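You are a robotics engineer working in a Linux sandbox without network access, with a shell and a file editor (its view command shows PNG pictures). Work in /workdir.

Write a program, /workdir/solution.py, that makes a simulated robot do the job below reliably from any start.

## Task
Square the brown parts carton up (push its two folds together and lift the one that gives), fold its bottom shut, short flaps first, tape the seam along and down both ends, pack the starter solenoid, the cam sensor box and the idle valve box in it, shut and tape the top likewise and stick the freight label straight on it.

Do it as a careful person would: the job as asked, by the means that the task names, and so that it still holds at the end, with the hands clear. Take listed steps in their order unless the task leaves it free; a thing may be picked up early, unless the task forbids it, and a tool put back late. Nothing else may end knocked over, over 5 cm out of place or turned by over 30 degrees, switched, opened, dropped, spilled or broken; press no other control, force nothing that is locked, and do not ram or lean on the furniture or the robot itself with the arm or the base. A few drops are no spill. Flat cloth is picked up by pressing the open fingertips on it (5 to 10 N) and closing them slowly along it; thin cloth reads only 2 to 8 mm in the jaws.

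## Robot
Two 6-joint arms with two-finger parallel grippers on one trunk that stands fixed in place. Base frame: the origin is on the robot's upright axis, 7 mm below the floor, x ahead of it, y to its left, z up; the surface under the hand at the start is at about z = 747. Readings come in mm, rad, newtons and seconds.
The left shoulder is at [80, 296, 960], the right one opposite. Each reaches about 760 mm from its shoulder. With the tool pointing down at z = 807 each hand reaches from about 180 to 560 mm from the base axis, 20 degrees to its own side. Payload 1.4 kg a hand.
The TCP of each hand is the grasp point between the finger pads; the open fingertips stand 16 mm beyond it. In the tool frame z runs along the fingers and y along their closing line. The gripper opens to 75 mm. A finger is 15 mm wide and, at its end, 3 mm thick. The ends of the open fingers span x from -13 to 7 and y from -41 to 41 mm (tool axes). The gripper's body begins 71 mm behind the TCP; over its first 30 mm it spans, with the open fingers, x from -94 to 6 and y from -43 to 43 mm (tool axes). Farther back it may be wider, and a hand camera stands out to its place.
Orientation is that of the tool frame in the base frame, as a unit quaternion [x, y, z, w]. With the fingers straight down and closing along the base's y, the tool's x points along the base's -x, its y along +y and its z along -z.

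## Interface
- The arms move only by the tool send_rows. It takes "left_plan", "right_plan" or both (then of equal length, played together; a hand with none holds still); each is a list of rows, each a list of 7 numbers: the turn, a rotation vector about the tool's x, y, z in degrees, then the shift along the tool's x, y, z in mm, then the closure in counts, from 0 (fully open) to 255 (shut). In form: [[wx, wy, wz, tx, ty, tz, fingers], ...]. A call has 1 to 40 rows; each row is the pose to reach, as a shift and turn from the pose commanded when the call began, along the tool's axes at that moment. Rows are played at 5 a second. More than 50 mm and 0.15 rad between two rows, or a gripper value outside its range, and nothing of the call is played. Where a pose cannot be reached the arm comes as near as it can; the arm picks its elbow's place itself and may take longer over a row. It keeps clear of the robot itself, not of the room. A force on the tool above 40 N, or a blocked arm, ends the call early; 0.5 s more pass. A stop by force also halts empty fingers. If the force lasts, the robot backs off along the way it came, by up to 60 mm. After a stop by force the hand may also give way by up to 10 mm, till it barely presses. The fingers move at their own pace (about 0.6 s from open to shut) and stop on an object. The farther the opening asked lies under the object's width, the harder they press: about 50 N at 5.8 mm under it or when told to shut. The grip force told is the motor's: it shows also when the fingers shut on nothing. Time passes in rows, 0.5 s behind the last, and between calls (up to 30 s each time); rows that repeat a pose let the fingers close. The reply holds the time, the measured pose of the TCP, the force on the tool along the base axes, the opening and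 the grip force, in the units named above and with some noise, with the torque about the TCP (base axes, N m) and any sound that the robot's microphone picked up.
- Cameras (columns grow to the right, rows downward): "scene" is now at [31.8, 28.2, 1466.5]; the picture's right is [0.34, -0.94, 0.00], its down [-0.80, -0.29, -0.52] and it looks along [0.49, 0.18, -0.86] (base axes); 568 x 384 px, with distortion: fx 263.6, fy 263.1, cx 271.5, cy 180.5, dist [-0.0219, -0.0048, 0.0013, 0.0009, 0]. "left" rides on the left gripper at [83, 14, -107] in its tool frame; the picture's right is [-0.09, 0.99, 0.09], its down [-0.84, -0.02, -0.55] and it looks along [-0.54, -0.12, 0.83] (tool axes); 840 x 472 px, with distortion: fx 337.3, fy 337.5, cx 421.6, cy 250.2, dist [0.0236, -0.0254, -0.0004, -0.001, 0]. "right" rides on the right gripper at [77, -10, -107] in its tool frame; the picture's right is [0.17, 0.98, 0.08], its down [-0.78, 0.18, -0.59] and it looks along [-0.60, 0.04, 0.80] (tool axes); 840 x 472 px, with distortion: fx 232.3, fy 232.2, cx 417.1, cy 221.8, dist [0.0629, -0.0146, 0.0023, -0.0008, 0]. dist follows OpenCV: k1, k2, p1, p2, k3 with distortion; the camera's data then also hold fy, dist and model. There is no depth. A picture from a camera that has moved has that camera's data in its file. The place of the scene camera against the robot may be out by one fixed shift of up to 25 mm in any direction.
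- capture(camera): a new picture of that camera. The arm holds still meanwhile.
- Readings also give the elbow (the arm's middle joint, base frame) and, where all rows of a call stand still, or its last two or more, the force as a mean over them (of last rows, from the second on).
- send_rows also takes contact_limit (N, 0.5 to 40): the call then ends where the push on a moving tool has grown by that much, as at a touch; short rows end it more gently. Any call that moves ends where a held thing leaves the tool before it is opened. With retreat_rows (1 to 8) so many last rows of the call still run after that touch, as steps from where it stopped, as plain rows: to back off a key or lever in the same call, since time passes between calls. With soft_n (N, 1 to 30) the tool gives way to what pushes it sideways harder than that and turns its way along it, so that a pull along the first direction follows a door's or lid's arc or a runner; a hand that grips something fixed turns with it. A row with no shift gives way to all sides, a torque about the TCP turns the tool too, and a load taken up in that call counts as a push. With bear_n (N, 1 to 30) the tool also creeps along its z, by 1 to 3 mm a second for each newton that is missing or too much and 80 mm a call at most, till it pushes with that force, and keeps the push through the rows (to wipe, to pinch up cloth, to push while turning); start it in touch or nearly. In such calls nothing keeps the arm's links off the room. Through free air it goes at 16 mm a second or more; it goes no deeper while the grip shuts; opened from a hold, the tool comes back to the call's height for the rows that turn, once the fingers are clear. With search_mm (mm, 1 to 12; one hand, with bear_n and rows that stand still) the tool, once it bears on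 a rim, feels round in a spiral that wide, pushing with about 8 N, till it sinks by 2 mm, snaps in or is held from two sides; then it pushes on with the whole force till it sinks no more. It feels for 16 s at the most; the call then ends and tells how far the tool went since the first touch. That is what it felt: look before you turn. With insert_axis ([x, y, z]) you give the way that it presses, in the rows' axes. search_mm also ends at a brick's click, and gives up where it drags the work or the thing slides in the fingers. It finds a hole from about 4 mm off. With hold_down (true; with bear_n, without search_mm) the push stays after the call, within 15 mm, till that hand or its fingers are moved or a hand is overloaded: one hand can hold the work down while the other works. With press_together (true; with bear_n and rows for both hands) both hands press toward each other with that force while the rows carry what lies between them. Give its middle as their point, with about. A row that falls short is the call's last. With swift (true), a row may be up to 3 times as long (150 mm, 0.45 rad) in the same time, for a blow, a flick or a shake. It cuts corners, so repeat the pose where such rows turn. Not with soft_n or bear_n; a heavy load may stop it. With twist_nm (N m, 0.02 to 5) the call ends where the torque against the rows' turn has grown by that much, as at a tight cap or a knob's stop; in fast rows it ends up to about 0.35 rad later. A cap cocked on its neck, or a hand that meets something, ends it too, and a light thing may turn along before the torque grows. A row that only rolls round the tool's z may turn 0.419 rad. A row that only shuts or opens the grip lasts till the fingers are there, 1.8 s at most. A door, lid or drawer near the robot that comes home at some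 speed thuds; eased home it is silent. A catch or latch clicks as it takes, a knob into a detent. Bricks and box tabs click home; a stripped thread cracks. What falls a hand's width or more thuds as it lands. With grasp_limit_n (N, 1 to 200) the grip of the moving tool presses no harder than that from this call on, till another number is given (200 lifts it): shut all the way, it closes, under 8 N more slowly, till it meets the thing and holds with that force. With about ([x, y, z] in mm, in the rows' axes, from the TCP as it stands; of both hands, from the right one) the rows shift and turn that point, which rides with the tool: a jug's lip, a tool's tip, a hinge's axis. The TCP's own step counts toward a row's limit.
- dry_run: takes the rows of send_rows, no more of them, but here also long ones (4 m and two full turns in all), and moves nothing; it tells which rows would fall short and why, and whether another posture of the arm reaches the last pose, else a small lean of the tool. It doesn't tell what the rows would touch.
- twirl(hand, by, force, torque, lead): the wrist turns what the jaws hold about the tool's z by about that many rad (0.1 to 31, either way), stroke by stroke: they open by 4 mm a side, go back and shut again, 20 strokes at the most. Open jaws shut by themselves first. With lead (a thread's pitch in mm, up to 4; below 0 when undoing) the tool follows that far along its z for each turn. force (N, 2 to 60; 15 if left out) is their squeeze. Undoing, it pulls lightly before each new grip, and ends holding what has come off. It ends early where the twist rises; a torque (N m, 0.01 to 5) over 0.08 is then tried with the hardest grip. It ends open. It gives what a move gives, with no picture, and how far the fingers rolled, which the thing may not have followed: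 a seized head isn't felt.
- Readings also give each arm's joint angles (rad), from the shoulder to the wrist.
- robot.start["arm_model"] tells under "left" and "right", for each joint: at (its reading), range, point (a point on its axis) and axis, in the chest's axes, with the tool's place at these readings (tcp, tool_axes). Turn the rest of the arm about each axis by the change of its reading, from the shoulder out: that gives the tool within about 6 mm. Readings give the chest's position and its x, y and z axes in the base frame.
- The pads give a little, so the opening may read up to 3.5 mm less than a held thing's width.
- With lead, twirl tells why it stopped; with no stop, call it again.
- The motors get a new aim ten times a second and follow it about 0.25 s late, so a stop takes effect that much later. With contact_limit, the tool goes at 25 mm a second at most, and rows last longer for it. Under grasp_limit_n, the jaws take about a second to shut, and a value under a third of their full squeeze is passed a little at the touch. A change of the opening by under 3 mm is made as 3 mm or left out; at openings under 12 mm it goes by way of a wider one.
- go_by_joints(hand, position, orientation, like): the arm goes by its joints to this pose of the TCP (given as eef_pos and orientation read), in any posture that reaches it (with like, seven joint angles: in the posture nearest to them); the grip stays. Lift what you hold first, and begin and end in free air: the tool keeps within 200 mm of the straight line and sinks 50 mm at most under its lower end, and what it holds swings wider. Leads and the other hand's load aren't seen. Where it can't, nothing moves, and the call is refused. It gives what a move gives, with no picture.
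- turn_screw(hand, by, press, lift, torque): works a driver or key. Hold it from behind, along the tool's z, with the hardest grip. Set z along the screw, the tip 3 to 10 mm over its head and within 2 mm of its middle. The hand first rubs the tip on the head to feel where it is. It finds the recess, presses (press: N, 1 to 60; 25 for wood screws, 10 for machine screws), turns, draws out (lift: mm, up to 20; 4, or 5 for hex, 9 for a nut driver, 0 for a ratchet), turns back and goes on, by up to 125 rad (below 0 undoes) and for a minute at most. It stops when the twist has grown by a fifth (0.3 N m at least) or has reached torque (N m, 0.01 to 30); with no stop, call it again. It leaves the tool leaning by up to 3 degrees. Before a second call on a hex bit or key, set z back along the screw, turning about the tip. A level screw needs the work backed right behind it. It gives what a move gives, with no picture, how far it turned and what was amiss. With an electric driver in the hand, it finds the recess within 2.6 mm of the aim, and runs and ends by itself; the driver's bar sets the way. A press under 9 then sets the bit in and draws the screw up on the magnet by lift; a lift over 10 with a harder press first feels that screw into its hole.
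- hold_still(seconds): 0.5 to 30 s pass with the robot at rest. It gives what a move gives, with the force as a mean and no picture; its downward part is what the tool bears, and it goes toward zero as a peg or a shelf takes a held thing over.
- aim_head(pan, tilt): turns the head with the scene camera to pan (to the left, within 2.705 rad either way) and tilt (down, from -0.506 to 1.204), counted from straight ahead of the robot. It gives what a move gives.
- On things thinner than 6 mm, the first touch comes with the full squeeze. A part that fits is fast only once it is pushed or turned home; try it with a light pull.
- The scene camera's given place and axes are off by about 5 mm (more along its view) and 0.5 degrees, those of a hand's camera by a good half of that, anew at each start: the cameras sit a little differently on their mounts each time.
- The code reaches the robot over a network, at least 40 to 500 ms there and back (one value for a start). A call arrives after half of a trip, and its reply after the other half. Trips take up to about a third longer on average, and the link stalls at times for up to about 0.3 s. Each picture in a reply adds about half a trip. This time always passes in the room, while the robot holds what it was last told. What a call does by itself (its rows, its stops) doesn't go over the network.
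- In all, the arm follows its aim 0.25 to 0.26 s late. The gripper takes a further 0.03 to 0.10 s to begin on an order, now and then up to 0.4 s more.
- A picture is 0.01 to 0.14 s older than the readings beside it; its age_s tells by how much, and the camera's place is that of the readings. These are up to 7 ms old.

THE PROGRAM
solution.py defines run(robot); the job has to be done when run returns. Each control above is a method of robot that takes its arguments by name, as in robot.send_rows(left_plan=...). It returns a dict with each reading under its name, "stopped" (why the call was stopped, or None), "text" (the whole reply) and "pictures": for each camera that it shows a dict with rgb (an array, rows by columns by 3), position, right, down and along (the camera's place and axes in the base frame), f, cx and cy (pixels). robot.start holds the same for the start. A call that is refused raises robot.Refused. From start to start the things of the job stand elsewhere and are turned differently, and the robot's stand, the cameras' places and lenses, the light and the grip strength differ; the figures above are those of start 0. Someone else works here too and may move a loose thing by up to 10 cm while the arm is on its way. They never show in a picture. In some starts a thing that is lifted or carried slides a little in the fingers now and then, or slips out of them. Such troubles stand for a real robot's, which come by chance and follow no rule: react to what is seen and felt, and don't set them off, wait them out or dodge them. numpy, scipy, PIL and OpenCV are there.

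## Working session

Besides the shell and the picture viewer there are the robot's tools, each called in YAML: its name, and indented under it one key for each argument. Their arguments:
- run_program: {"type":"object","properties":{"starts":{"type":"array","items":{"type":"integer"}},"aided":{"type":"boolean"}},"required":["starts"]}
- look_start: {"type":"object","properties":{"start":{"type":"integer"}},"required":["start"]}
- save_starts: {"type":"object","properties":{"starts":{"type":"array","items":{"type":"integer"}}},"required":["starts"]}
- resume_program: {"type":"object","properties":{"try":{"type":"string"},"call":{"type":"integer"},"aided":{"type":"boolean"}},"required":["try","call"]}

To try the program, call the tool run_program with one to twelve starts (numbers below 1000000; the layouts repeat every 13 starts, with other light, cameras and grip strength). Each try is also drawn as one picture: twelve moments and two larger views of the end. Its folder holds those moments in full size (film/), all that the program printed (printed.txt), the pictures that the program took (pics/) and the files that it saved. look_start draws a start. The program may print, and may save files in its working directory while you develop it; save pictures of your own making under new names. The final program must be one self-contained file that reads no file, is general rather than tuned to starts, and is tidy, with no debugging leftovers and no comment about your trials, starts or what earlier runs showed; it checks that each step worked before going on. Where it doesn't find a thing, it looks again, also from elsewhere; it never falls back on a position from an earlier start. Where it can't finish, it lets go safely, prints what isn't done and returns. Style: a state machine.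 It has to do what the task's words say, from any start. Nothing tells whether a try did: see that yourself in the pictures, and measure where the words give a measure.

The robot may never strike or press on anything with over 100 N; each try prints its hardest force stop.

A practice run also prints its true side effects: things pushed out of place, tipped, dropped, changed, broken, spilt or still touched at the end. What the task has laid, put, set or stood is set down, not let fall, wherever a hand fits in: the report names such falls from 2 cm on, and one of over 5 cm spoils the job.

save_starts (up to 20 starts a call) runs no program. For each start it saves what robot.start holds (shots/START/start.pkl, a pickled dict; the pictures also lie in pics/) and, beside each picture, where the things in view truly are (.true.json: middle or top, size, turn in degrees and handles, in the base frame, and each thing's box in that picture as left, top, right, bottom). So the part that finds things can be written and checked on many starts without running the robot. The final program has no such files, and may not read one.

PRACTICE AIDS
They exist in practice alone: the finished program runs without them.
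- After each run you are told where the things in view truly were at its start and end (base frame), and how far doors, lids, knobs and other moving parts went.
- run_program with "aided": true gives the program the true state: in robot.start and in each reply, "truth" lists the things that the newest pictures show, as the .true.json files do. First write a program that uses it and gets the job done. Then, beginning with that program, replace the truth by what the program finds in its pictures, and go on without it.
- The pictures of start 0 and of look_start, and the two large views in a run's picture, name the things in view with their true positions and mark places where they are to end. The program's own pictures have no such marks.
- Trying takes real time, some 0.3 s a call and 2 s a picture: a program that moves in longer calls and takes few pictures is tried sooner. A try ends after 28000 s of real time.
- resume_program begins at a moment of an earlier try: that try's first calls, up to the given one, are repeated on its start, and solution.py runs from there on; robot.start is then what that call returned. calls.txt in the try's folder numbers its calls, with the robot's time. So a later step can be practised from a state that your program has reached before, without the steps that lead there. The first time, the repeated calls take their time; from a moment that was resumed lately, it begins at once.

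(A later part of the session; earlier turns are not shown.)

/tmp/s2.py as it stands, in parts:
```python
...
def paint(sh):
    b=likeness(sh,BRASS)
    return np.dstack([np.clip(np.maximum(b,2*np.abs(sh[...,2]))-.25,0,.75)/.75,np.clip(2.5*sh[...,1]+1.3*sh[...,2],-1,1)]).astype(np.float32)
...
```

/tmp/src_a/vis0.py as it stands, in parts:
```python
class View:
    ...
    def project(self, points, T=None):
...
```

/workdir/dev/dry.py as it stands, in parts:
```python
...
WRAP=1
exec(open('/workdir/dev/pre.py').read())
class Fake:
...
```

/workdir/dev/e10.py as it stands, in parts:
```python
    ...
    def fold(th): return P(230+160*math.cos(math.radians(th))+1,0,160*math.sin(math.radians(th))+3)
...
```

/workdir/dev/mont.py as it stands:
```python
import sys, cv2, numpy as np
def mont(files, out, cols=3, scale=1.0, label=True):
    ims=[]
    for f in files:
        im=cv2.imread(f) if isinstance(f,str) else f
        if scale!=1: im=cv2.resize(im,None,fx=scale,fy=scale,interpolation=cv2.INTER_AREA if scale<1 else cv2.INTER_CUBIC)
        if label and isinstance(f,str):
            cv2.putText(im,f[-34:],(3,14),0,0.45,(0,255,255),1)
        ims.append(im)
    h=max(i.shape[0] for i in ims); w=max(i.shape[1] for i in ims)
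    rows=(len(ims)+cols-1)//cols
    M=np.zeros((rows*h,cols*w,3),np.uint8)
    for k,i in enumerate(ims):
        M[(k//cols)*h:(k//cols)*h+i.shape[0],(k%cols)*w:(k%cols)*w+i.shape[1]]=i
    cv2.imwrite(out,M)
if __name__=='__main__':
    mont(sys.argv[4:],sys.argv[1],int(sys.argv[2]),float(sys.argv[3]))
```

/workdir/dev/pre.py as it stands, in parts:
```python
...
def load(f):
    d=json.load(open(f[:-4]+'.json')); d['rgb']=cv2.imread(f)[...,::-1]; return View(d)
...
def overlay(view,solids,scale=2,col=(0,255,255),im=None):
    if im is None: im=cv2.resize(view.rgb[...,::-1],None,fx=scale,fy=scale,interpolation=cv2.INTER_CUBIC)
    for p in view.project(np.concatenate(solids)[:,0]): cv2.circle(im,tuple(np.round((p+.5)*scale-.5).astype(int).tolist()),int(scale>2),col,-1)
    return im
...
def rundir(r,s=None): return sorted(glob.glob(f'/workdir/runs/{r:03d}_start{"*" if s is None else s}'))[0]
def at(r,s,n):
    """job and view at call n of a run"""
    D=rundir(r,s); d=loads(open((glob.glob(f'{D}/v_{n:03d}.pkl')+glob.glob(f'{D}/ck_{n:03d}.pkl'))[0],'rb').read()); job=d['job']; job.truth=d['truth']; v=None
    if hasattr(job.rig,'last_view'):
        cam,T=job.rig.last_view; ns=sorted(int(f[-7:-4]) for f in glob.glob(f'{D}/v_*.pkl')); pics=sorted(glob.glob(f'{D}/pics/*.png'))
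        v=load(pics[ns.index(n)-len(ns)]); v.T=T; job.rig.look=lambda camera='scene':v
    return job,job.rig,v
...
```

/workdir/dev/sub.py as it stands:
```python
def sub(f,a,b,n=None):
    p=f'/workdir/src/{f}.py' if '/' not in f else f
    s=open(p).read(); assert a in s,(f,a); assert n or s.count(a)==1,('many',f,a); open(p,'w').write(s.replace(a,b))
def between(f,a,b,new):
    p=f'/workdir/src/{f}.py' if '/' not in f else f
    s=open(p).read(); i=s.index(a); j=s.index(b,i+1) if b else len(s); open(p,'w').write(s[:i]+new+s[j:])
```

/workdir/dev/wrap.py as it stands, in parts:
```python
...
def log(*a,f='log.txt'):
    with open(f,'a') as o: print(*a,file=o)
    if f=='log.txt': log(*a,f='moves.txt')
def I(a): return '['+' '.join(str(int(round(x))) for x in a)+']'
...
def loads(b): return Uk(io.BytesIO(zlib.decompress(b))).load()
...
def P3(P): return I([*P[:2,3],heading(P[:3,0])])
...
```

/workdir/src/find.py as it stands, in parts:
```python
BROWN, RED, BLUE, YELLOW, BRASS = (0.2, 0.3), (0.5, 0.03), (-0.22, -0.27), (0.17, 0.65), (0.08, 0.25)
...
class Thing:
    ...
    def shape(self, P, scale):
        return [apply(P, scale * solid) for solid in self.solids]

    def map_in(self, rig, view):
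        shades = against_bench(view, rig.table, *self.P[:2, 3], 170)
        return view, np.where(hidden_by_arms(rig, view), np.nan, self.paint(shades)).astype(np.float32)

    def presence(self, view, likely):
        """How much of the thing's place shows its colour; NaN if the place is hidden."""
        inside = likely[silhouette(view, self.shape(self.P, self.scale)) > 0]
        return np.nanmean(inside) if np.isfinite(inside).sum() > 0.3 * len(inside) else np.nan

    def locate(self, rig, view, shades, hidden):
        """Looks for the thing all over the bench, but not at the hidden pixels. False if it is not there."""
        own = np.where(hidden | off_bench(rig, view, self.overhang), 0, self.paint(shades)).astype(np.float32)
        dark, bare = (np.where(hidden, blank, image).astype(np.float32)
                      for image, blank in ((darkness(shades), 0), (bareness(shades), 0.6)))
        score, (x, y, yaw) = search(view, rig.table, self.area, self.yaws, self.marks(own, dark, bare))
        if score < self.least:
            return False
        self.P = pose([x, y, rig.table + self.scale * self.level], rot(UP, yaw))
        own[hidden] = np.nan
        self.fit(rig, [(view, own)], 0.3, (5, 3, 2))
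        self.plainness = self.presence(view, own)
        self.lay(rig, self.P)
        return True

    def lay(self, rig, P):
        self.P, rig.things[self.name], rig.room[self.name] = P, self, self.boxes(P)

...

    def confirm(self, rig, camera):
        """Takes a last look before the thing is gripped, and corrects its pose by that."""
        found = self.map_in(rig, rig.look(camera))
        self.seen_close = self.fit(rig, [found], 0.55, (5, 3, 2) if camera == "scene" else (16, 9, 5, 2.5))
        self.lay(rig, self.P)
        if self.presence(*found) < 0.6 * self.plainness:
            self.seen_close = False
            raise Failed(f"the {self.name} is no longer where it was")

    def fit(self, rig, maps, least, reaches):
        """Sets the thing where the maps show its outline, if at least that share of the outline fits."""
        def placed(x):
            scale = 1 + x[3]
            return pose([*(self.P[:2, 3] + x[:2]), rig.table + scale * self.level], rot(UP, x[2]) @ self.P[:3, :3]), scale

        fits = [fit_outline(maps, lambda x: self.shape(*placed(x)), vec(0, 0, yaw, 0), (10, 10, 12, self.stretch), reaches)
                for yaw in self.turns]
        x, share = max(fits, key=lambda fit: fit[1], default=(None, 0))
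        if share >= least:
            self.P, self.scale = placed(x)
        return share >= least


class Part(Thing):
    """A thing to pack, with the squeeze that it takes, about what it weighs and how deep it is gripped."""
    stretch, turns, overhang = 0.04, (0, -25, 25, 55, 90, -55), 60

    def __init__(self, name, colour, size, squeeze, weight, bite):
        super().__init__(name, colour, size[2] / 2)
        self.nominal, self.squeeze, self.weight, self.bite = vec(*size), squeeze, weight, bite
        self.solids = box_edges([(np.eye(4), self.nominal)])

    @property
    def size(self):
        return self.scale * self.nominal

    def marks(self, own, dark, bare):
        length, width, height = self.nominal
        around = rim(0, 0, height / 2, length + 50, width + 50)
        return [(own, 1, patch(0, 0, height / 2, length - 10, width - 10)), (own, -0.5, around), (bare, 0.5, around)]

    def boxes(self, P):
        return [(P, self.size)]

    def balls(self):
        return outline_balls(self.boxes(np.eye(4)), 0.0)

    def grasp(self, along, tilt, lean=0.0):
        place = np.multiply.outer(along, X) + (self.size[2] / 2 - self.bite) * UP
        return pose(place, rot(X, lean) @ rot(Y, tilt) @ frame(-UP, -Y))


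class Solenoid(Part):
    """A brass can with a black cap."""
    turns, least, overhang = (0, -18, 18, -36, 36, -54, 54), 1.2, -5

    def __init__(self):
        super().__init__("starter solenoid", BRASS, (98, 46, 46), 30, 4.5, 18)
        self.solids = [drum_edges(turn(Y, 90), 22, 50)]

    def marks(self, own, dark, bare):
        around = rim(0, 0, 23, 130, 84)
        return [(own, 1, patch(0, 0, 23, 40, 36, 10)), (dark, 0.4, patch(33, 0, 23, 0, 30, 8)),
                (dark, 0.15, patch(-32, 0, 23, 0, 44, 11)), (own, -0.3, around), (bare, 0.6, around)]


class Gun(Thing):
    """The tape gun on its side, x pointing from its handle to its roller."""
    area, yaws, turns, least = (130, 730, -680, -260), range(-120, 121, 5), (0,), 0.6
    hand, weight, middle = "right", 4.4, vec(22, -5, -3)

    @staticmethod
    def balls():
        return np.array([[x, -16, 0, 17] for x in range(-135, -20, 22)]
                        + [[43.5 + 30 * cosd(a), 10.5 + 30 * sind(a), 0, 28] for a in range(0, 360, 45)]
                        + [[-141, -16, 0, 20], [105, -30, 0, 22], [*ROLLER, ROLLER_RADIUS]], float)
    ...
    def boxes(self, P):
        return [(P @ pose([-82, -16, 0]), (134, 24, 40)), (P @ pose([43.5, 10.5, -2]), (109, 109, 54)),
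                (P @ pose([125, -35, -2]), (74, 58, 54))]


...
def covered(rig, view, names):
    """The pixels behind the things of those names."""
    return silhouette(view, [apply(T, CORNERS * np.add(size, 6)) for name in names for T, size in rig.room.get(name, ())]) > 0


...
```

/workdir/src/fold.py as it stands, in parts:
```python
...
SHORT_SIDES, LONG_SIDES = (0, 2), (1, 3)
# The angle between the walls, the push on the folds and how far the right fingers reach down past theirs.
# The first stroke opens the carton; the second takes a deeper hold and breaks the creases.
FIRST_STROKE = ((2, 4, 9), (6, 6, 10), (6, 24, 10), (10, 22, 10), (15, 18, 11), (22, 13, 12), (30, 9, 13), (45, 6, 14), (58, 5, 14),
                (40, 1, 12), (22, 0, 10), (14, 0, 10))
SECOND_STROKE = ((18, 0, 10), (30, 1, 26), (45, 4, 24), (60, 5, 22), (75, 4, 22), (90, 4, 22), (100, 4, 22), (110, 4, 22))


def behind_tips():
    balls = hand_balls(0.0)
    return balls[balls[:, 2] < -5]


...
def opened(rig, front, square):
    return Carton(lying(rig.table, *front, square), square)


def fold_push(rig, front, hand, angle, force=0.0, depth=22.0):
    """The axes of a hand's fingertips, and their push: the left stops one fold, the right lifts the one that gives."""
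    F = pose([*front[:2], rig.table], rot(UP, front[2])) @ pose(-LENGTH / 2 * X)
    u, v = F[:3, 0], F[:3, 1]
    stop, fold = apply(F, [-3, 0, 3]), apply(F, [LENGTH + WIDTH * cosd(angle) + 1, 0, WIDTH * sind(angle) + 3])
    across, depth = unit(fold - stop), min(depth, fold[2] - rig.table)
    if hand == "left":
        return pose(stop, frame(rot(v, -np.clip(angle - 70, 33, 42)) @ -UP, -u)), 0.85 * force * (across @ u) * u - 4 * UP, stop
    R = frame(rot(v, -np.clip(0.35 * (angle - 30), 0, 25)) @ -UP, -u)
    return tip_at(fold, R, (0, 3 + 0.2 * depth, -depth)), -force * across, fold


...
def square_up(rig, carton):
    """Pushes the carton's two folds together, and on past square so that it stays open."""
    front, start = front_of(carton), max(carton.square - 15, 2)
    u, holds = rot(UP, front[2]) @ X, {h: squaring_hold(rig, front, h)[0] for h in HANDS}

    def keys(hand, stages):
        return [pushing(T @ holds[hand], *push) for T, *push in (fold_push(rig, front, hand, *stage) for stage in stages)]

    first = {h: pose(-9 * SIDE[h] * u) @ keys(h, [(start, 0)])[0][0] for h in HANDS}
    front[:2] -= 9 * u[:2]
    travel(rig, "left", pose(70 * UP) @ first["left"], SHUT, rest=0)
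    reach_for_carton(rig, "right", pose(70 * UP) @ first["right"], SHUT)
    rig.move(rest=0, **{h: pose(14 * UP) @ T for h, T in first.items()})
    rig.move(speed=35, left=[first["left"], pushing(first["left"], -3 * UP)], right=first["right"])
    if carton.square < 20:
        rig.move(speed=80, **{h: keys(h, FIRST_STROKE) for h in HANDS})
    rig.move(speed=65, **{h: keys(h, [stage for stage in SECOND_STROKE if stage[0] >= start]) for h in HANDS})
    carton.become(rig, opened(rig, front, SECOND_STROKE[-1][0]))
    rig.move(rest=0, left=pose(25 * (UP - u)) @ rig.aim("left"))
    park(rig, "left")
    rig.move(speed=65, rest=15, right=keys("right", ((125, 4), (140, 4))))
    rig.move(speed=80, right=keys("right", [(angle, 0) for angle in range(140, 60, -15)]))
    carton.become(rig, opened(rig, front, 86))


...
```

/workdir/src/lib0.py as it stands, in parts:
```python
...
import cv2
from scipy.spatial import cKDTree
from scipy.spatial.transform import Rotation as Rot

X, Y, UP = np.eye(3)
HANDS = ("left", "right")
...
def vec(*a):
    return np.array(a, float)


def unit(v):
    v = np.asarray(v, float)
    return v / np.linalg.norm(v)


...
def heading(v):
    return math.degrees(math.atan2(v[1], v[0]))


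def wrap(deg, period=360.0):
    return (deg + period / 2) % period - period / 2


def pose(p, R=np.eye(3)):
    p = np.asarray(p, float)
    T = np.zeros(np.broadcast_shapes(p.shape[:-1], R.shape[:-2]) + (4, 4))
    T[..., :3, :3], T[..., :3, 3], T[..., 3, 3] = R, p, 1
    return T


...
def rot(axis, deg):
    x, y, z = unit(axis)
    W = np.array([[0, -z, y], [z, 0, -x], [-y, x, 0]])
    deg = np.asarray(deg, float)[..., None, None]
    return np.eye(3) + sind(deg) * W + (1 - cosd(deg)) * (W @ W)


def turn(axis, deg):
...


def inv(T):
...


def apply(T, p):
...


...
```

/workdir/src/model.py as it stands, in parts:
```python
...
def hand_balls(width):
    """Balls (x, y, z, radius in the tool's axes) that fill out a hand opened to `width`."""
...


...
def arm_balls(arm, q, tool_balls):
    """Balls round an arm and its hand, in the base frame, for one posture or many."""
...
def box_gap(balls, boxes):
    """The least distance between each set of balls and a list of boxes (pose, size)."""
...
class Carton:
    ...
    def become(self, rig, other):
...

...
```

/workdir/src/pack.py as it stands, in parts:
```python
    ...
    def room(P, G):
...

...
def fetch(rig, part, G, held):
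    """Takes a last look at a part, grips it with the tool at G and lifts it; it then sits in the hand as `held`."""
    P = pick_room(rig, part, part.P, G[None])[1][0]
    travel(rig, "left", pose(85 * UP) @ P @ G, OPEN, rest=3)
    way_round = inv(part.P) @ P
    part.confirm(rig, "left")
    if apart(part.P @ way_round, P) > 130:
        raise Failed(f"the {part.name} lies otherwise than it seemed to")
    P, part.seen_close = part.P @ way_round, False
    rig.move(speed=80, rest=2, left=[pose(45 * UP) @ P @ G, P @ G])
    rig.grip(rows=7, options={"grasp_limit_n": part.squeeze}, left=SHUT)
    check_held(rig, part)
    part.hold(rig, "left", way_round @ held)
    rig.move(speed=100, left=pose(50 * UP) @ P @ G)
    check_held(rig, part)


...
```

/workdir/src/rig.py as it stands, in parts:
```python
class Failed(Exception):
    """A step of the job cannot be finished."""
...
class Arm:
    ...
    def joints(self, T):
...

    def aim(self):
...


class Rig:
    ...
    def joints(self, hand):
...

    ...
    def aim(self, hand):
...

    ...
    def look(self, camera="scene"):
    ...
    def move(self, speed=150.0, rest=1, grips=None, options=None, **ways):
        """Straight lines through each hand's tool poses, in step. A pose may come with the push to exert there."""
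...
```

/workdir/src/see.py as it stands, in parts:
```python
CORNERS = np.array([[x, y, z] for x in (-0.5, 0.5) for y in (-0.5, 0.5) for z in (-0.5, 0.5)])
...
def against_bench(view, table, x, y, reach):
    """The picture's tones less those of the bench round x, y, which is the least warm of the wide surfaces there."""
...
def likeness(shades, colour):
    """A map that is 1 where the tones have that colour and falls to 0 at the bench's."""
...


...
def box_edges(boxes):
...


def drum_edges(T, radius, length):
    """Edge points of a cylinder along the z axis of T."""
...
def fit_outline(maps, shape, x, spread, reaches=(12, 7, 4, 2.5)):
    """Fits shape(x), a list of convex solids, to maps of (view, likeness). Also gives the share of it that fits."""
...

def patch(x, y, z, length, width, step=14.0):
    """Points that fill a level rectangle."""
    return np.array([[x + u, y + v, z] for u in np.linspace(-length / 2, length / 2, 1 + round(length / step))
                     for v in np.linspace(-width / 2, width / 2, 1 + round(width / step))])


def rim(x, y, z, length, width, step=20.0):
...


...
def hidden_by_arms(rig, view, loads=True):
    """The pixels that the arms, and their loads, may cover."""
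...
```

View /tmp/m.jpg

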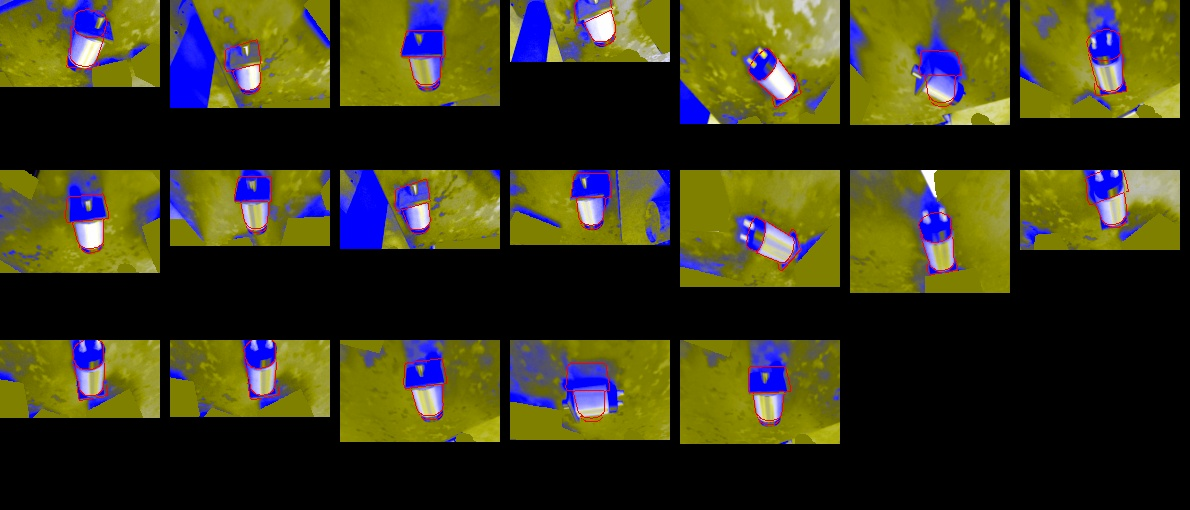

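```bash
cd /workdir && cat > /tmp/s3.py <<'E'
exec(open('/workdir/dev/pre.py').read())
from scipy.optimize import minimize
cases=pickle.load(open('/tmp/solcases.pkl','rb'))
def drum(r,l): return drum_edges(turn(Y,90),r,l)[:48,0]
PIECES=[(-38,drum(7,16),-.3),(-27.5,CORNERS*(5,50,46),-1),(0,drum(22,50),1.0),(31,drum(20,12),-1.0)]
def grain(im,faint):
    g=[cv2.Sobel(cv2.GaussianBlur(im,(0,0),1.2),-1,*o) for o in ((1,0),(0,1))]
    z=np.atleast_3d(g[0]+1j*g[1])
    return (z*z).sum(-1)/((z*z.conj()).real.sum(-1)+faint**2)
def fitit(rig,p,view,sh,hid,W=0.35):
    px=view.project(apply(p.P,CORNERS*(130,130,50))); px=px[px[:,0]>-9e3]
    (x0,y0),(x1,y1)=np.clip(np.array([px.min(0),px.max(0)]).astype(int),0,[view.w,view.h]); zoom=0.8*np.linalg.norm((p.P-view.T)[:3,3])/view.K[0,0]
    cut=lambda im:cv2.resize(im[y0:y1,x0:x1].astype(np.float32),None,fx=zoom,fy=zoom,interpolation=cv2.INTER_CUBIC)
    sh=cut(sh); seen=cut(hid)<.5; brass=seen*(likeness(sh,BRASS)*np.clip(1.3+1.3*sh[...,2],0,1)); g=seen*grain(sh,.25)
    def placed(x): s=1+x[3]/300; return pose([*(p.P[:2,3]+x[:2]),rig.table+s*p.level],rot(UP,2*x[2])@p.P[:3,:3]),s
    def draw(x):
        P,s=placed(x); eye=apply(inv(P),view.T[:3,3])[0]; d=np.zeros(seen.shape,np.float32)
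        for at,pts,tone in sorted(PIECES,key=lambda q:(-abs(np.sign(q[0])*50-eye),abs(q[0])*np.sign(q[0]*(eye-q[0])))):
            q=zoom*(view.project(apply(P,s*(pts+at*X)))+.5-(x0,y0))-.5
            cv2.fillConvexPoly(d,cv2.convexHull(np.round(16*q).astype(np.int32)),tone,shift=4)
        return d
    def terms(x):
        d=draw(x); e=grain(d,.8)
        return (e*g.conj()).real.sum()/(np.abs(e)[seen].sum()+100),brass[d>0].sum()/((d>0)[seen].sum()+100)
    def cost(x):
        a,b=terms(x); return -(a+W*b)*(1-(x[3]/120)**2)
    rs=[minimize(cost,x,method='Nelder-Mead',options=dict(initial_simplex=x+np.vstack([np.zeros(4),7*np.eye(4)])-1.5,maxfev=120,xatol=.3,fatol=1)) for x in np.outer(np.arange(0,180,15),[0,0,1,0])]
    rs.sort(key=lambda r:r.fun); d=draw(rs[0].x)
    alt=[r.fun/rs[0].fun for r in rs if abs(wrap(4*(r.x[2]-rs[0].x[2])))>40]
    return *placed(rs[0].x),terms(rs[0].x),max(alt,default=0),np.dstack([brass,np.abs(g),np.abs(g)]),d
ims=[]
if len(sys.argv)>1: cases=[(r,s,next(int(l.split()[0]) for l in open(rundir(r,s)+'/log.txt') if 'locate starter' in l)) for r,s in sorted({(int(D[14:17]),int(D.split('start')[1])) for D in glob.glob('/workdir/runs/08[345]_*')})]
for r,s,n in cases:
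    job,rig,v=at(r,s,n)
    if len(sys.argv)>1: job=loads(open(rundir(r,s)+f'/ck_{n:03d}.pkl','rb').read()); tr=job['truth']; job=job['job']; job.truth=tr; rig=job.rig
    p=job.parts[0]; t=job.truth['starter solenoid']
    sh=against_bench(v,rig.table,*p.P[:2,3],170); hid=hidden_by_arms(rig,v)|covered(rig,v,[k for k in (*rig.things,'carton') if k!=p.name])
    t0=time.time(); P,sc,share,alt,win,d=fitit(rig,p,v,sh,hid)
    print(s,n,'old',round(wrap(2*(heading(p.P[:3,0])-t['yaw']))/2),'d',I([*(P[:2,3]-t['centre'][:2]),wrap(heading(P[:3,0])-t['yaw'])]),f'scale {sc:.2f} {t["size"][1]/50:.2f} share {share[0]:.2f} {share[1]:.2f} alt {alt:.2f} {time.time()-t0:.1f}s')
    im=(255*np.clip(win,0,1)).astype(np.uint8)[:170,:170]; im[cv2.Canny((127+127*d[:170,:170]).astype(np.uint8),30,60)>0]=(0,0,255); ims.append(cv2.copyMakeBorder(im,0,170-im.shape[0],0,170-im.shape[1],0))
mont(ims,'/tmp/m.jpg',7)
E
python3 /tmp/s3.py scene > /tmp/o2.txt 2>&1 & python3 /tmp/s3.py | tail -20; wait; echo; tail -24 /tmp/o2.txt
```

```text
0 284 old 24 d [-9 9 -2] scale 1.04 1.06 share 0.49 0.57 alt 0.64 0.6s
3 246 old -1 d [-2 3 1] scale 1.01 0.98 share 0.44 0.71 alt 0.63 0.7s
4 267 old -4 d [-3 -4 1] scale 1.02 1.04 share 0.51 0.42 alt 0.59 0.6s
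41 253 old -6 d [-5 0 0] scale 1.02 1.00 share 0.43 0.75 alt 0.62 0.5s
46 348 old -30 d [0 0 -1] scale 0.98 0.96 share 0.45 0.73 alt 0.58 0.6s
46 355 old -44 d [3 4 1] scale 0.98 0.96 share 0.51 0.42 alt 0.60 0.6s
48 262 old 0 d [6 4 2] scale 0.95 0.94 share 0.55 0.40 alt 0.54 0.7s
49 258 old 2 d [-15 0 0] scale 0.98 0.94 share 0.51 0.65 alt 0.56 0.6s
53 257 old -2 d [-4 -1 0] scale 1.00 1.02 share 0.53 0.52 alt 0.60 0.6s
55 261 old -4 d [-1 3 1] scale 1.00 0.98 share 0.50 0.70 alt 0.60 0.5s
57 272 old -6 d [-7 0 -3] scale 0.98 0.94 share 0.45 0.53 alt 0.64 0.6s
58 255 old -54 d [-5 -2 1] scale 0.99 1.02 share 0.57 0.50 alt 0.39 0.7s
58 261 old -1 d [-8 -1 0] scale 1.01 1.02 share 0.54 0.49 alt 0.62 0.7s
59 288 old -2 d [7 -1 1] scale 0.98 0.96 share 0.53 0.55 alt 0.47 0.5s
59 301 old 5 d [8 0 0] scale 1.01 0.96 share 0.54 0.45 alt 0.44 0.6s
59 308 old 6 d [8 -1 1] scale 0.99 0.96 share 0.57 0.46 alt 0.59 0.6s
60 254 old -4 d [16 -8 0] scale 0.97 1.00 share 0.51 0.53 alt 0.58 0.6s
60 260 old 89 d [18 -6 -1] scale 1.01 1.00 share 0.51 0.34 alt 0.61 0.7s
60 266 old 3 d [15 -7 0] scale 0.99 1.00 share 0.52 0.49 alt 0.59 0.6s

1 46 old 5 d [2 4 1] scale 1.02 1.02 share 0.48 0.49 alt 0.69 0.5s
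2 46 old -3 d [-8 6 6] scale 0.99 1.00 share 0.51 0.46 alt 0.66 0.5s
3 46 old -1 d [0 2 1] scale 0.95 0.98 share 0.44 0.48 alt 0.75 0.5s
4 46 old -4 d [-1 -2 0] scale 1.02 1.04 share 0.43 0.32 alt 0.65 0.6s
6 46 old 0 d [-6 -1 -2] scale 1.01 1.02 share 0.46 0.56 alt 0.67 0.5s
8 46 old 0 d [12 -4 0] scale 1.00 1.00 share 0.56 0.50 alt 0.62 0.7s
41 46 old -6 d [-3 1 4] scale 0.98 1.00 share 0.44 0.42 alt 0.80 0.5s
44 46 old -3 d [-1 -3 0] scale 0.97 0.94 share 0.44 0.41 alt 0.67 0.6s
46 46 old -30 d [-8 -5 7] scale 1.00 0.96 share 0.42 0.31 alt 0.96 0.5s
47 46 old -2 d [14 0 0] scale 1.01 1.00 share 0.48 0.51 alt 0.66 0.6s
48 46 old 0 d [5 3 1] scale 0.97 0.94 share 0.49 0.43 alt 0.64 0.7s
49 46 old 2 d [-13 1 -1] scale 0.97 0.94 share 0.49 0.66 alt 0.69 0.6s
50 46 old 0 d [-9 6 1] scale 1.03 1.08 share 0.51 0.55 alt 0.66 0.5s
51 46 old -23 d [-1 1 1] scale 0.99 0.98 share 0.43 0.55 alt 0.70 0.5s
53 46 old -2 d [-4 0 -1] scale 1.01 1.02 share 0.49 0.51 alt 0.70 0.4s
54 46 old -3 d [-8 -1 3] scale 1.01 1.00 share 0.47 0.42 alt 0.74 0.5s
55 46 old -4 d [0 2 3] scale 0.95 0.98 share 0.42 0.46 alt 0.75 0.4s
57 46 old -6 d [-4 0 0] scale 0.97 0.94 share 0.36 0.46 alt 0.77 0.5s
58 46 old -54 d [-8 0 0] scale 1.01 1.02 share 0.44 0.39 alt 0.63 0.6s
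59 46 old -2 d [8 2 -1] scale 0.93 0.96 share 0.44 0.40 alt 0.81 0.6s
60 46 old -4 d [17 -7 0] scale 1.01 1.00 share 0.51 0.58 alt 0.67 0.6s
62 46 old 6 d [-18 -2 0] scale 0.98 0.94 share 0.54 0.58 alt 0.64 0.5s
```

```bash
cd /workdir && python3 - <<'E'
exec(open('/workdir/dev/sub.py').read())
sub('lib0','from scipy.spatial import cKDTree\n','from scipy.optimize import minimize\nfrom scipy.spatial import cKDTree\n')
sub('see','''def patch(x, y, z,''','''def grain(image, faint):
    """The edges of an image as complex numbers: twice their direction, and a length that nears 1 where they are not faint."""
    image = cv2.GaussianBlur(image, (0, 0), 1.2)
    slope = np.atleast_3d(cv2.Sobel(image, -1, 1, 0) + 1j * cv2.Sobel(image, -1, 0, 1))
    return (slope ** 2).sum(-1) / ((np.abs(slope) ** 2).sum(-1) + faint ** 2)


def fit_drawing(view, shades, own, bounds, pieces, starts, steps):
    """Fits pieces(x), convex solids with their tones from back to front, to a picture's edges within the bounds.

    Pieces of tone 1 are to lie on the map `own`, whose NaN pixels are hidden. Also gives how well the edges match."""
    px = view.project(bounds)
    px = np.clip(px[px[:, 0] > -9e3], 0, [view.w, view.h]).astype(int)
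    if len(px) < 2 or np.ptp(px, axis=0).min() < 8:
        return starts[0], 0.0
    low, high = px.min(0), px.max(0)
    zoom = 0.8 * np.linalg.norm(bounds.mean(0) - view.T[:3, 3]) / view.K[0, 0]
    shades, own = (cv2.resize(image[low[1]:high[1], low[0]:high[0]], None, fx=zoom, fy=zoom, interpolation=cv2.INTER_CUBIC)
                   for image in (shades, own))
    seen = np.isfinite(own)
    edges = grain(shades, 0.25)[seen].conj()

    def matches(x):
        drawing = np.zeros(seen.shape, np.float32)
        for points, tone in pieces(x):
            outline = np.round(16 * (zoom * (view.project(points) + 0.5 - low) - 0.5)).astype(np.int32)
            cv2.fillConvexPoly(drawing, cv2.convexHull(outline), tone, shift=4)
        drawn, coloured = grain(drawing, 0.8)[seen], own[seen & (drawing == 1)]
        return vec((drawn * edges).real.sum() / (np.abs(drawn).sum() + 100), coloured.sum() / (len(coloured) + 100))

    simplex = np.vstack([np.zeros(len(steps)), np.diag(steps)]) - 0.2 * np.array(steps)
    best = min((minimize(lambda x: -matches(x) @ (1, 0.35), x, method="Nelder-Mead",
                         options={"initial_simplex": x + simplex, "maxfev": 90}) for x in starts), key=lambda fit: fit.fun)
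    return best.x, matches(best.x)[0]


def patch(x, y, z,''')
between('find','    def map_in(self, rig, view):','    def presence','')
sub('find','''        self.fit(rig, [(view, own)], 0.3, (5, 3, 2))
''','''        self.fit(rig, view, shades, own, 0.3, (5, 3, 2))
''')
between('find','    def confirm(self, rig, camera):','class Part(Thing)','''    def confirm(self, rig, camera):
        """Takes a last look before the thing is gripped, and corrects its pose by that."""
        view = rig.look(camera)
        shades = against_bench(view, rig.table, *self.P[:2, 3], 170)
        own = np.where(hidden_by_arms(rig, view), np.nan, self.paint(shades)).astype(np.float32)
        self.seen_close = self.fit(rig, view, shades, own, 0.55, (5, 3, 2) if camera == "scene" else (16, 9, 5, 2.5))
        self.lay(rig, self.P)
        if self.presence(view, own) < (0.35 if self.seen_close else 0.6) * self.plainness:
            self.seen_close = False
            raise Failed(f"the {self.name} is no longer where it was")

    def fit(self, rig, view, shades, own, least, reaches):
        """Sets the thing where the picture shows its outline, if at least that share of the outline fits."""
        def placed(x):
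            scale = 1 + np.clip(x[3], -0.12, 0.12)
            return pose([*(self.P[:2, 3] + x[:2]), rig.table + scale * self.level], rot(UP, x[2]) @ self.P[:3, :3]), scale

        x, share = self.match(view, shades, own, placed, [vec(0, 0, yaw, 0) for yaw in self.turns], reaches)
        if share >= least:
            self.P, self.scale = placed(x)
        return share >= least

    def match(self, view, shades, own, placed, starts, reaches):
        return max((fit_outline([(view, own)], lambda x: self.shape(*placed(x)), start, (10, 10, 12, self.stretch), reaches)
                    for start in starts), key=lambda fit: fit[1], default=(None, 0))


''')
between('find','class Solenoid(Part):','    def marks(self, own, dark, bare):\n        around = rim(0, 0, 23','''class Solenoid(Part):
    """A brass can between a dark flange and a black cap, x pointing toward the cap."""
    turns, least, overhang = range(0, 360, 30), 1.2, -5

    def __init__(self):
        super().__init__("starter solenoid", BRASS, (98, 46, 46), 30, 4.5, 20)
        self.solids = [drum_edges(turn(Y, 90), 22, 50)]

    def match(self, view, shades, own, placed, starts, reaches):
        drums = ((-38, 7, 16, -0.3), (0, 22, 50, 1), (31, 20, 12, -1))
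        pieces = [(drum_edges(pose(x * X) @ turn(Y, 90), radius, length)[:48, 0], tone) for x, radius, length, tone in drums]
        pieces.append((CORNERS * (5, 50, 46) - 27.5 * X, -1))

        def drawn(x):
            P, scale = placed(x)
            eye = apply(inv(P), view.T[:3, 3])[0]
            return [(apply(P, scale * points), tone)
                    for points, tone in sorted(pieces, key=lambda piece: -np.abs(piece[0][:, 0] - eye).min())]

        x, edges = fit_drawing(view, shades, own, apply(self.P, CORNERS * (130, 130, 50)), drawn, starts, (7, 7, 14, 0.02))
        return x, 1.6 * edges

''')
sub('pack','''    way_round = inv(part.P) @ P
    part.confirm(rig, "left")
''','''    part.confirm(rig, "left")
    way_round = turn(UP, 180 * (part.P[:3, 0] @ P[:3, 0] < 0))
''')
# squaring: one stroke again
between('fold','# The angle between the walls, the push on the folds and how far','def behind_tips','''# The angle between the walls, the push on the folds and how far the right fingers reach down past theirs.
SQUARING = ((2, 4, 9), (6, 6, 10), (6, 24, 10), (10, 22, 10.5), (15, 18, 11), (22, 13, 12), (30, 9, 13.5), (45, 6, 16), (60, 5, 19),
            (75, 3, 27), (90, 3, 26), (100, 4, 24), (110, 4, 22))


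''')
between('fold','    if carton.square < 20:\n        rig.move(speed=80, **{h: keys(h, FIRST','    rig.move(rest=0, left=pose(25','''    rig.move(speed=80, **{h: keys(h, [stage for stage in SQUARING if stage[0] >= start]) for h in HANDS})
    carton.become(rig, opened(rig, front, SQUARING[-1][0]))
''')
sub('fold','force=0.0, depth=22.0','force=0.0, depth=20.0')
sub('fold','    across, depth = unit(fold - stop), min(depth, fold[2] - rig.table)\n','    across, depth = unit(fold - stop), min(depth, fold[2] - rig.table + 0.7)\n')
E
grep -n "map_in\|\.fit(" src/*.py dev/wrap.py dev/dry.py | cut -c1-140
cat > /tmp/t.py <<'E'
exec(open('/workdir/dev/pre.py').read())
for r,s,n in pickle.load(open('/tmp/solcases.pkl','rb')):
    job,rig,v=at(r,s,n); p=job.parts[0]; t=job.truth['starter solenoid']; p.P=pose([5,-4,0])@p.P; p.confirm(rig,'left'); print(s,p.seen_close,I([*(p.P[:2,3]-t['centre'][:2]),wrap(heading(p.P[:3,0])-t['yaw'])]),round(p.scale,2),end='; ')
job,rig,v=at(85,53,269); T=pose(-85*UP)@rig.aim('left'); print(); print(T, rig.table, P3(job.feeder.P), job.truth['label feeder'])
b=arm_balls(rig.arms['left'],rig.arms['left'].joints(T)[0],hand_balls(75)); g=np.array([box_gap(x[None],rig.room['feeder']) for x in b]); print(I(g)); k=g.argmin(); print(hand_balls(75)[k-10],b[k])
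cv2.imwrite('/tmp/m.jpg',overlay(v,box_edges(rig.room['feeder'])+job.feeder.shape(job.feeder.P,1)+job.parts[1].shape(job.parts[1].P,1),1)[:400,200:800])
E
python3 /tmp/t.py
```

```text
src/find.py:38:        self.fit(rig, view, shades, own, 0.3, (5, 3, 2))
src/find.py:56:        self.seen_close = self.fit(rig, view, shades, own, 0.55, (5, 3, 2) if camera == "scene" else (16, 9, 5, 2.5))
src/label.py:52:    if feeder.presence(*feeder.map_in(rig, rig.look())) > 0.6 * feeder.plainness:
dev/dry.py:39:    relook=_relook; reach_for_carton=_reach; Thing.confirm=lambda *a:None; grasp_seen=lambda r,t,G:G; Thing.presence=lambda *a
0 True [-11 10 -1] 0.98; 3 True [-1 2 1] 1.0; 4 True [-3 -4 1] 1.02; 41 True [-5 1 2] 1.04; 46 True [0 0 -1] 0.98; 46 True [2 4 0] 0.99; 48 True [6 4 0] 1.01; 49 True [-15 0 0] 0.96; 53 True [-5 -1 0] 0.99; 55 True [-1 3 1] 1.0; 57 True [-8 0 -3] 0.98; 58 True [-5 -2 1] 0.98; 58 True [-8 -1 -1] 1.01; 59 True [7 -2 0] 0.97; 59 True [7 0 -1] 0.98; 59 True [8 0 -1] 0.98; 60 True [16 -8 1] 1.01; 60 True [18 -6 -1] 1.0; 60 True [15 -8 1] 0.99; 
[[  0.4   0.9   0.2 402. ]
 [  0.9  -0.4   0.1 308.2]
 [  0.2   0.1  -1.  770.1]
 [  0.    0.    0.    1. ]] 741.2573865842027 [494 260 -7] {'name': 'label feeder', 'centre': [518.0, 257.0, 775.0], 'size': [120.0, 118.0, 75.0], 'yaw': -98.0, 'tilt': 0, 'foot_top_z': [737.0, 812.0]}
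[409 354 310 268 225 175 347 306 364 88 22 21 24 28 20 25 30 19 24 32 19 26 32 43 94 95 99 104 99 105 111 105 110 118 110 118 126 135 99 68 40 107 75 45 115 83 52 77 101 129 107 105 104 104 92]
[ -2.   45.5 -35.    9. ] [435.4 284.2 810.2   9. ]
```

View /tmp/m.jpg

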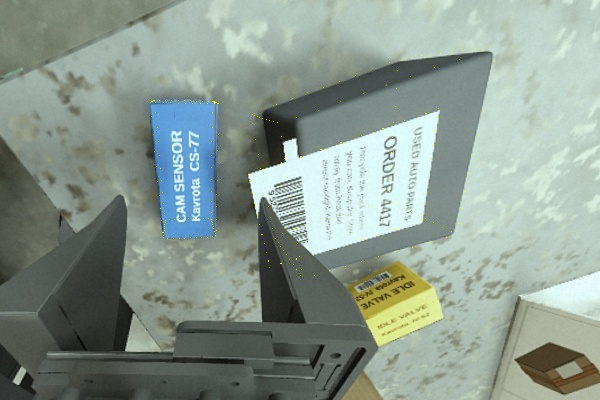

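```bash
cd /workdir && cat src/label.py src/turn.py; for d in runs/08[1345]_*; do grep -E "^  [0-9]+ bend<" $d/moves.txt | awk '{print $NF}' | awk 'NR%2==1' | tr '\n' ' '; echo " $(basename $d)"; done
```

```text
LABEL_PITCHES, LABEL_ASIDE = (10, 20, 30, 40, 50), 31


def label_end(L, pitch):
    """The axes of the free third of a label at L when that is bent up."""
    return L @ pose(-LABEL[0] / 6 * X) @ turn(Y, pitch)


def label_rooms(rig, hand, L, G, widths):
    """For each pinch G of the label at L, the pitch that leaves most room, and that room."""
    arm, near, rooms = rig.arms[hand], rig.room["feeder"] + rig.room["carton"], []
    for pitch, width in zip(LABEL_PITCHES, widths):
        E = label_end(L, pitch)
        ways = np.stack([E @ pose(-35 * X) @ G, E @ G, pose(90 * UP) @ E @ G], 1)
        close = np.minimum(4 * box_gap(moved(E @ G, hand_balls(width)), near),
                           1.5 * box_gap(arm_balls(arm, arm.joints(E @ G)[0], BODY_BALLS), near))
        spare = np.minimum(leeway(rig, hand, ways, ("arm", "feeder", "carton"), width), close)
        rooms.append(np.minimum(spare, 20) - 0.12 * abs(pitch - 22))
    return np.array(LABEL_PITCHES)[np.argmax(rooms, 0)], np.max(rooms, 0)


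def label_plan(rig, carton, L):
    """The room, the hand, its pinch, the label's place on the carton and the pitches to take and to lay it with."""
    G = np.array([tip_at(vec(-22, -22 * sind(yaw), 0), rot(UP, yaw) @ frame(X, face * UP), TIP)
                  for yaw in range(-90, 91, 10) for face in (1, -1)])
    plans = []
    for hand in HANDS:
        take, first = label_rooms(rig, hand, L, G, np.minimum(24 + 76 * sind(LABEL_PITCHES), 75))
        for place in (seam(carton) @ pose(side * LABEL_ASIDE * Y) @ turn(UP, way) for side in (1, -1) for way in (0, 180)):
            lay, second = label_rooms(rig, hand, place, G, [4] * len(LABEL_PITCHES))
            k = np.argmax(np.minimum(first, second) + 0.1 * (first + second))
            plans.append((min(first[k], second[k]), hand, G[k], place, take[k], lay[k]))
    return max(plans, key=lambda plan: plan[0])


def lay_label(rig, carton, feeder):
    """Peels the label off its feeder by its free end and lays it on the carton, along the seam. Gives its place."""
    room, hand, G, place, take, lay = label_plan(rig, carton, feeder.P)
    if room <= -3:
        raise Failed("the label is out of reach")
    arm, ahead = rig.arms[hand], place[:3, 0]
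    travel(rig, hand, label_end(feeder.P, take) @ pose(-35 * X) @ G, closure(24 + 76 * sind(take)))
    feeder.confirm(rig, "scene")
    T = label_end(feeder.P, take) @ G
    rig.move(speed=50, rest=2, **{hand: T})
    rig.grip(**{hand: SHUT})
    rig.move(speed=60, **{hand: pose(90 * UP) @ T})
    T = label_end(place, lay) @ G
    arm.take(moved(inv(G), outline_balls([(turn(Y, 18) @ pose(38 * X), (76, 76, 4))])))
    travel(rig, hand, pose(90 * UP) @ T)
    arm.take()
    if feeder.presence(*feeder.map_in(rig, rig.look())) > 0.6 * feeder.plainness:
        raise Failed("the label has stayed on the feeder")
    rig.move(speed=45, rest=2, **{hand: [pose(60 * UP + 24 * ahead) @ T, pose(30 * UP + 8 * ahead) @ T, T]})
    rig.grip(**{hand: closure(14)})
    rig.move(speed=40, **{hand: [pose(-30 * ahead) @ T, pose(40 * UP - 45 * ahead) @ T]})
    return place


def rub_label(rig, place):
    """Presses the label on all over with the shut fingertips."""
    points, R = apply(place, [[x, y, 0] for x in (38, 0, -38) for y in (-22, 0, 22)]), attitudes(-UP, 60, 12, 20)
    ways = pose(points)[None] @ tip_at(np.zeros(3), R, TIP)[:, None]
    room = 4 * (moved(ways[:, 0], behind_tips()) @ vec(0, 0, 1, -1) - place[2, 3]).min(1) + 12
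    hand, way = handiest(rig, ways, 0.0, np.minimum(room, 22), "the label cannot be reached", -10 * R[:, 2, 2])
    up = pose(20 * UP)
    travel(rig, hand, up @ way[0], SHUT, rest=0)
    rig.move(speed=90, **{hand: [key for T in way for key in (up @ T, T, *[pushing(T, -10 * UP)] * 3, T, up @ T)]})
def clamp_way(rig, hand, Ks, rolls, point):
    """Tool poses that keep the fingertips at a point of a long wall while the carton rolls through the poses Ks.

    The fingers stay nearly level, as they hold best so, and may slant anew at each step: dynamic programming finds
    the series that leaves the arm most room. Gives that room, too."""
    out = SIDE[hand] * np.sign(Ks[0][1, 1]) * Y
    faces = np.array([pose(apply(K, point + (WIDTH / 2 + CARD + 2) * out), rot(UP, heading(K[:3, :3] @ out))) for K in Ks])
    faces = np.concatenate([faces[:1] @ pose(18 * X), faces, faces[-1:] @ pose(18 * X)])
    rolls = SIDE[hand] * np.r_[rolls[0], rolls, rolls[-1]]
    R = attitudes(-X, 33, 8, 15).reshape(-1, 24, 3, 3)
    R = R[np.abs(R[:, 0, 2, 2]) < 0.22]
    change = np.linalg.norm(R[:, None, 0, :, 2] - R[:, 0, :, 2], axis=2)
    change = np.where(change > 0.2, 1e9, 0.1 * change ** 2)
    R = np.swapaxes(R, 0, 1)[:, None] @ rot(UP, -rolls)[:, None]
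    tools = faces[:, None] @ tip_at(np.zeros(3), R, TIP)
    spare = leeway(rig, hand, tools.reshape(-1, 1, 4, 4), ("carton", "arm"), 0.0).reshape(tools.shape[:3])
    cost = np.exp(-np.clip(spare, -30, 25) / 5) + 0.01 * R[..., 0, 2]
    total, before = cost[:, 0], []
    for k in range(1, len(rolls)):
        steps = total[:, None] + change
        before.append(steps.argmin(2))
        total = steps.min(2) + cost[:, k]
    start, last = np.unravel_index(total.argmin(), total.shape)
    path = [last]
    for came_from in before[::-1]:
        path.insert(0, came_from[start, path[0]])
    steps = np.arange(len(rolls))
    return tools[start, steps, path], spare[start, steps, path].min()


def roll_plan(rig, carton, angle):
    """How the carton is raised, rolled about its cross axis and set down: its poses, the hands', their room."""
    points = corners(carton.boxes(np.eye(4)))
    axis, Ks = carton.K[:3, 1] * np.sign(carton.K[1, 1]), []
    point = vec(0, 0, -30) - 8 * np.sign(angle) * np.cross(axis, UP) @ carton.K[:3, :3]
    shares = np.r_[0, np.linspace(0, 1, 1 + abs(angle) // 18), 1]
    for share, rise in zip(shares, [0] + [14] * (len(shares) - 2) + [-4]):
        R = rot(axis, share * angle) @ carton.K[:3, :3]
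        Ks.append(pose([*carton.K[:2, 3], rig.table + rise - (points @ R[2]).min()], R))
    found = {h: clamp_way(rig, h, Ks, 0.9 * angle * shares, point) for h in HANDS}
    return Ks, {h: way for h, (way, _) in found.items()}, min(room for _, room in found.values())


def roll_over(rig, carton, Ks, ways, force=6.0):
    """Takes the carton between the fingertips and leads it through the poses Ks."""
    travel(rig, "left", ways["left"][0], SHUT, rest=0)
    reach_for_carton(rig, "right", ways["right"][0], SHUT)
    keys = {h: [pushing(T, -force * SIDE[h] * np.sign(K[1, 1]) * K[:3, 1] + 1.3 * (0 < k < len(Ks) - 1) * UP, apply(T, TIP))
                for k, (T, K) in enumerate(zip(ways[h][1:], Ks))] for h in HANDS}
    rig.move(speed=70, **{h: [ways[h][1], keys[h][0]] for h in HANDS})
    rig.move(speed=110, **{h: keys[h][1:] for h in HANDS})
    rig.move(speed=50, **{h: list(ways[h][-2:]) for h in HANDS})
    carton.become(rig, carton.at(pose(4 * UP) @ Ks[-1]))


def roll_choices(rig, carton):
    """The roll that brings the carton's top up with most room: its poses, the hands' poses, and the room."""
    axis = carton.K[:3, 1] * np.sign(carton.K[1, 1])
    angles = [angle for angle in (90, -90, 180, -180) if (rot(axis, angle) @ carton.K[:3, 2])[2] < -0.7]
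    return max((roll_plan(rig, carton, angle) for angle in angles), key=lambda plan: plan[2])


def upper_brightness(rig, carton):
    view, shades, _ = survey(rig)
    face = pose([*carton.K[:2, 3], rig.table + HEIGHT + FLAP], rot(UP, heading(carton.K[:3, 0])))
    return np.median(pick(shades, view.project(apply(face, patch(0, 0, 0, 190, 120)))[None])[..., 2])


def rolling_rooms(rig, carton, parts):
    """The rooms for turning the carton over where it stands, and for packing it there."""
    yield min(packing_rooms(rig, carton, parts)) + 5
    yield footing(rig, [(carton.K, (2 * (HEIGHT / 2 + FLAP + 45), WIDTH, HEIGHT + FLAP)), *carton.boxes()])
    yield roll_choices(rig, carton)[2]
o2.7 o2.7 o2.7 o2.7 o2.7 o2.7 o2.7  081_start0
 081_start6
 081_start8
o2.4 o2.4 o2.8 o2.4  083_start1
o2.6 o2.6 o2.7 o2.6  083_start2
o2.6 o2.6 o2.6 o2.6 o2.6 o2.6 o2.6  083_start3
o2.7 o2.7 o2.7 o2.7 o2.7 o2.7 o2.7  083_start4
o2.6 o2.6 o2.6 o2.6  083_start6
o2.6 o2.6 o2.6 o2.6  083_start8
o2.8 o2.5 o2.8 o2.5 o2.5 o2.5 o12.4  084_start41
o2.6 o2.6 o2.6 o2.6  084_start44
o2.5 o2.5 o2.8 o2.5  084_start46
o2.5 o2.5 o2.8 o2.5  084_start47
o2.7 o2.7 o2.7 o2.7 o2.7 o2.7 o2.9  084_start48
o2.6 o2.4 o2.6 o2.6 o2.6 o2.6 o11.6  084_start49
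o2.7 o2.7 o2.7 o2.7  084_start50
o2.8 o2.6 o2.8 o2.6  084_start51
o2.7 o2.7 o2.7 o2.7  085_start53
 085_start54
o2.7 o2.7 o2.7 o2.7 o2.7 o2.7 o12.5  085_start55
o2.6 o2.6 o2.6 o2.6 o2.6 o2.5 o4.7 o2.6  085_start57
o2.6 o2.6 o2.6 o2.6 o2.6 o2.6 o6.0  085_start58
o2.6 o2.6 o2.6 o2.6  085_start59
o2.7 o2.7 o2.7 o2.4 o22.7 o23.2 o23.0  085_start60
 085_start62
```

```bash
cd /workdir && for d in runs/08[345]_*; do awk '/^== .* fold_top_short 0/{p=1} /^== .* fold_top_long/{p=0} p' $d/moves.txt | grep -E "^  [0-9]+ (tow|pinch<tow)" | sed -n '2,3p' | awk '{printf "%s | ", substr($0,index($0,$3))}' | sed "s#^#$(basename $d) #"; echo; done | grep -v '^$'
```

```text
083_start3 l[403 -156 923] d[0 1 3] r[0 0 0] F[1 1 2] o2.6 | l[391 -149 924] d[5 -3 3] r[-1 -2 1] F[-1 1 -2] o2.6 | 
083_start4 l[384 -25 914] d[-4 1 -3] r[0 0 0] F[-2 1 0] o2.7 | l[579 -77 917] d[15 6 0] r[1 -3 3] F[0 0 -1] o2.7 | 
084_start41 l[362 -169 923] d[1 1 2] r[0 0 0] F[0 1 0] o2.8 | l[396 -165 923] d[10 1 3] r[0 -2 1] F[-2 3 -2] o2.8 | 
084_start48 l[384 8 919] d[-2 2 -1] r[0 0 0] F[0 -1 1] o2.7 | l[528 -146 923] d[4 -2 3] r[0 -1 1] F[0 1 0] o2.7 | 
084_start49 l[397 -151 918] d[1 -2 2] r[0 0 0] F[-1 2 1] o2.8 | l[415 -174 919] d[12 -2 3] r[-1 -2 1] F[-1 2 0] o2.8 | 
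085_start55 l[401 -153 921] d[0 1 2] r[0 0 0] F[0 0 0] o2.7 | l[394 -148 921] d[8 -1 2] r[-1 -2 1] F[-1 3 -3] o2.7 | 
085_start57 l[385 -153 907] d[-1 0 1] r[0 0 0] F[0 0 0] o2.6 | l[413 -166 908] d[7 0 2] r[-1 -2 1] F[-1 2 -2] o2.8 | 
085_start58 r[388 -189 915] d[1 0 1] r[0 0 0] F[0 0 2] o2.6 | r[417 -167 915] d[12 -1 1] r[0 -3 0] F[-1 0 -2] o2.6 | 
085_start60 l[413 -33 903] d[-1 1 -1] r[0 0 0] F[-1 1 0] o2.7 | l[557 -102 906] d[13 2 3] r[0 -3 2] F[0 0 -1] o2.7 | 
```

```bash
cd /workdir && grep -E "bt=|ft=" runs/085_start60/log.txt | cut -c1-150 | head; cat > /tmp/t.py <<'E'
exec(open('/workdir/dev/pre.py').read())
ims=[]
for n in (252,300,310,320):
    job,rig,v=at(85,60,n); c=loads(open(rundir(85,60)+f'/ck_{n:03d}.pkl','rb').read())['job'].carton
    ims.append(overlay(v,box_edges(c.boxes()),3)[330:830,620:1120])
mont(ims,'/tmp/m.jpg',2)
E
python3 /tmp/t.py; grep -n "" runs/085_start60/log.txt | sed -n '/348  seen/,$p' | cut -c1-130
```

```text
101:348  seen 0 [459 -121 -73] d [-6 4 2] 90 [0 0 0 0] [84] |  |[527 -92 785] y-75 t90
102:348 bend -1 0
103:358  seen 0 [448 -87 -71] d [-11 34 1] 90 [-1 0 0 0] [86 83] |  |[514 -54 785] y-73 t90
104:358 push_down -1 0
105:364  seen 1 [432 -46 -70] d [-15 41 1] 90 [-1 0 0 0] [28 85] | W=88  |[499 -12 785] y-72 t90
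106:!! 364 the carton looks as it did before @ fold_top_short<step<run<<module>
107:END 364 fold_top_short 870 s cpu 85
```

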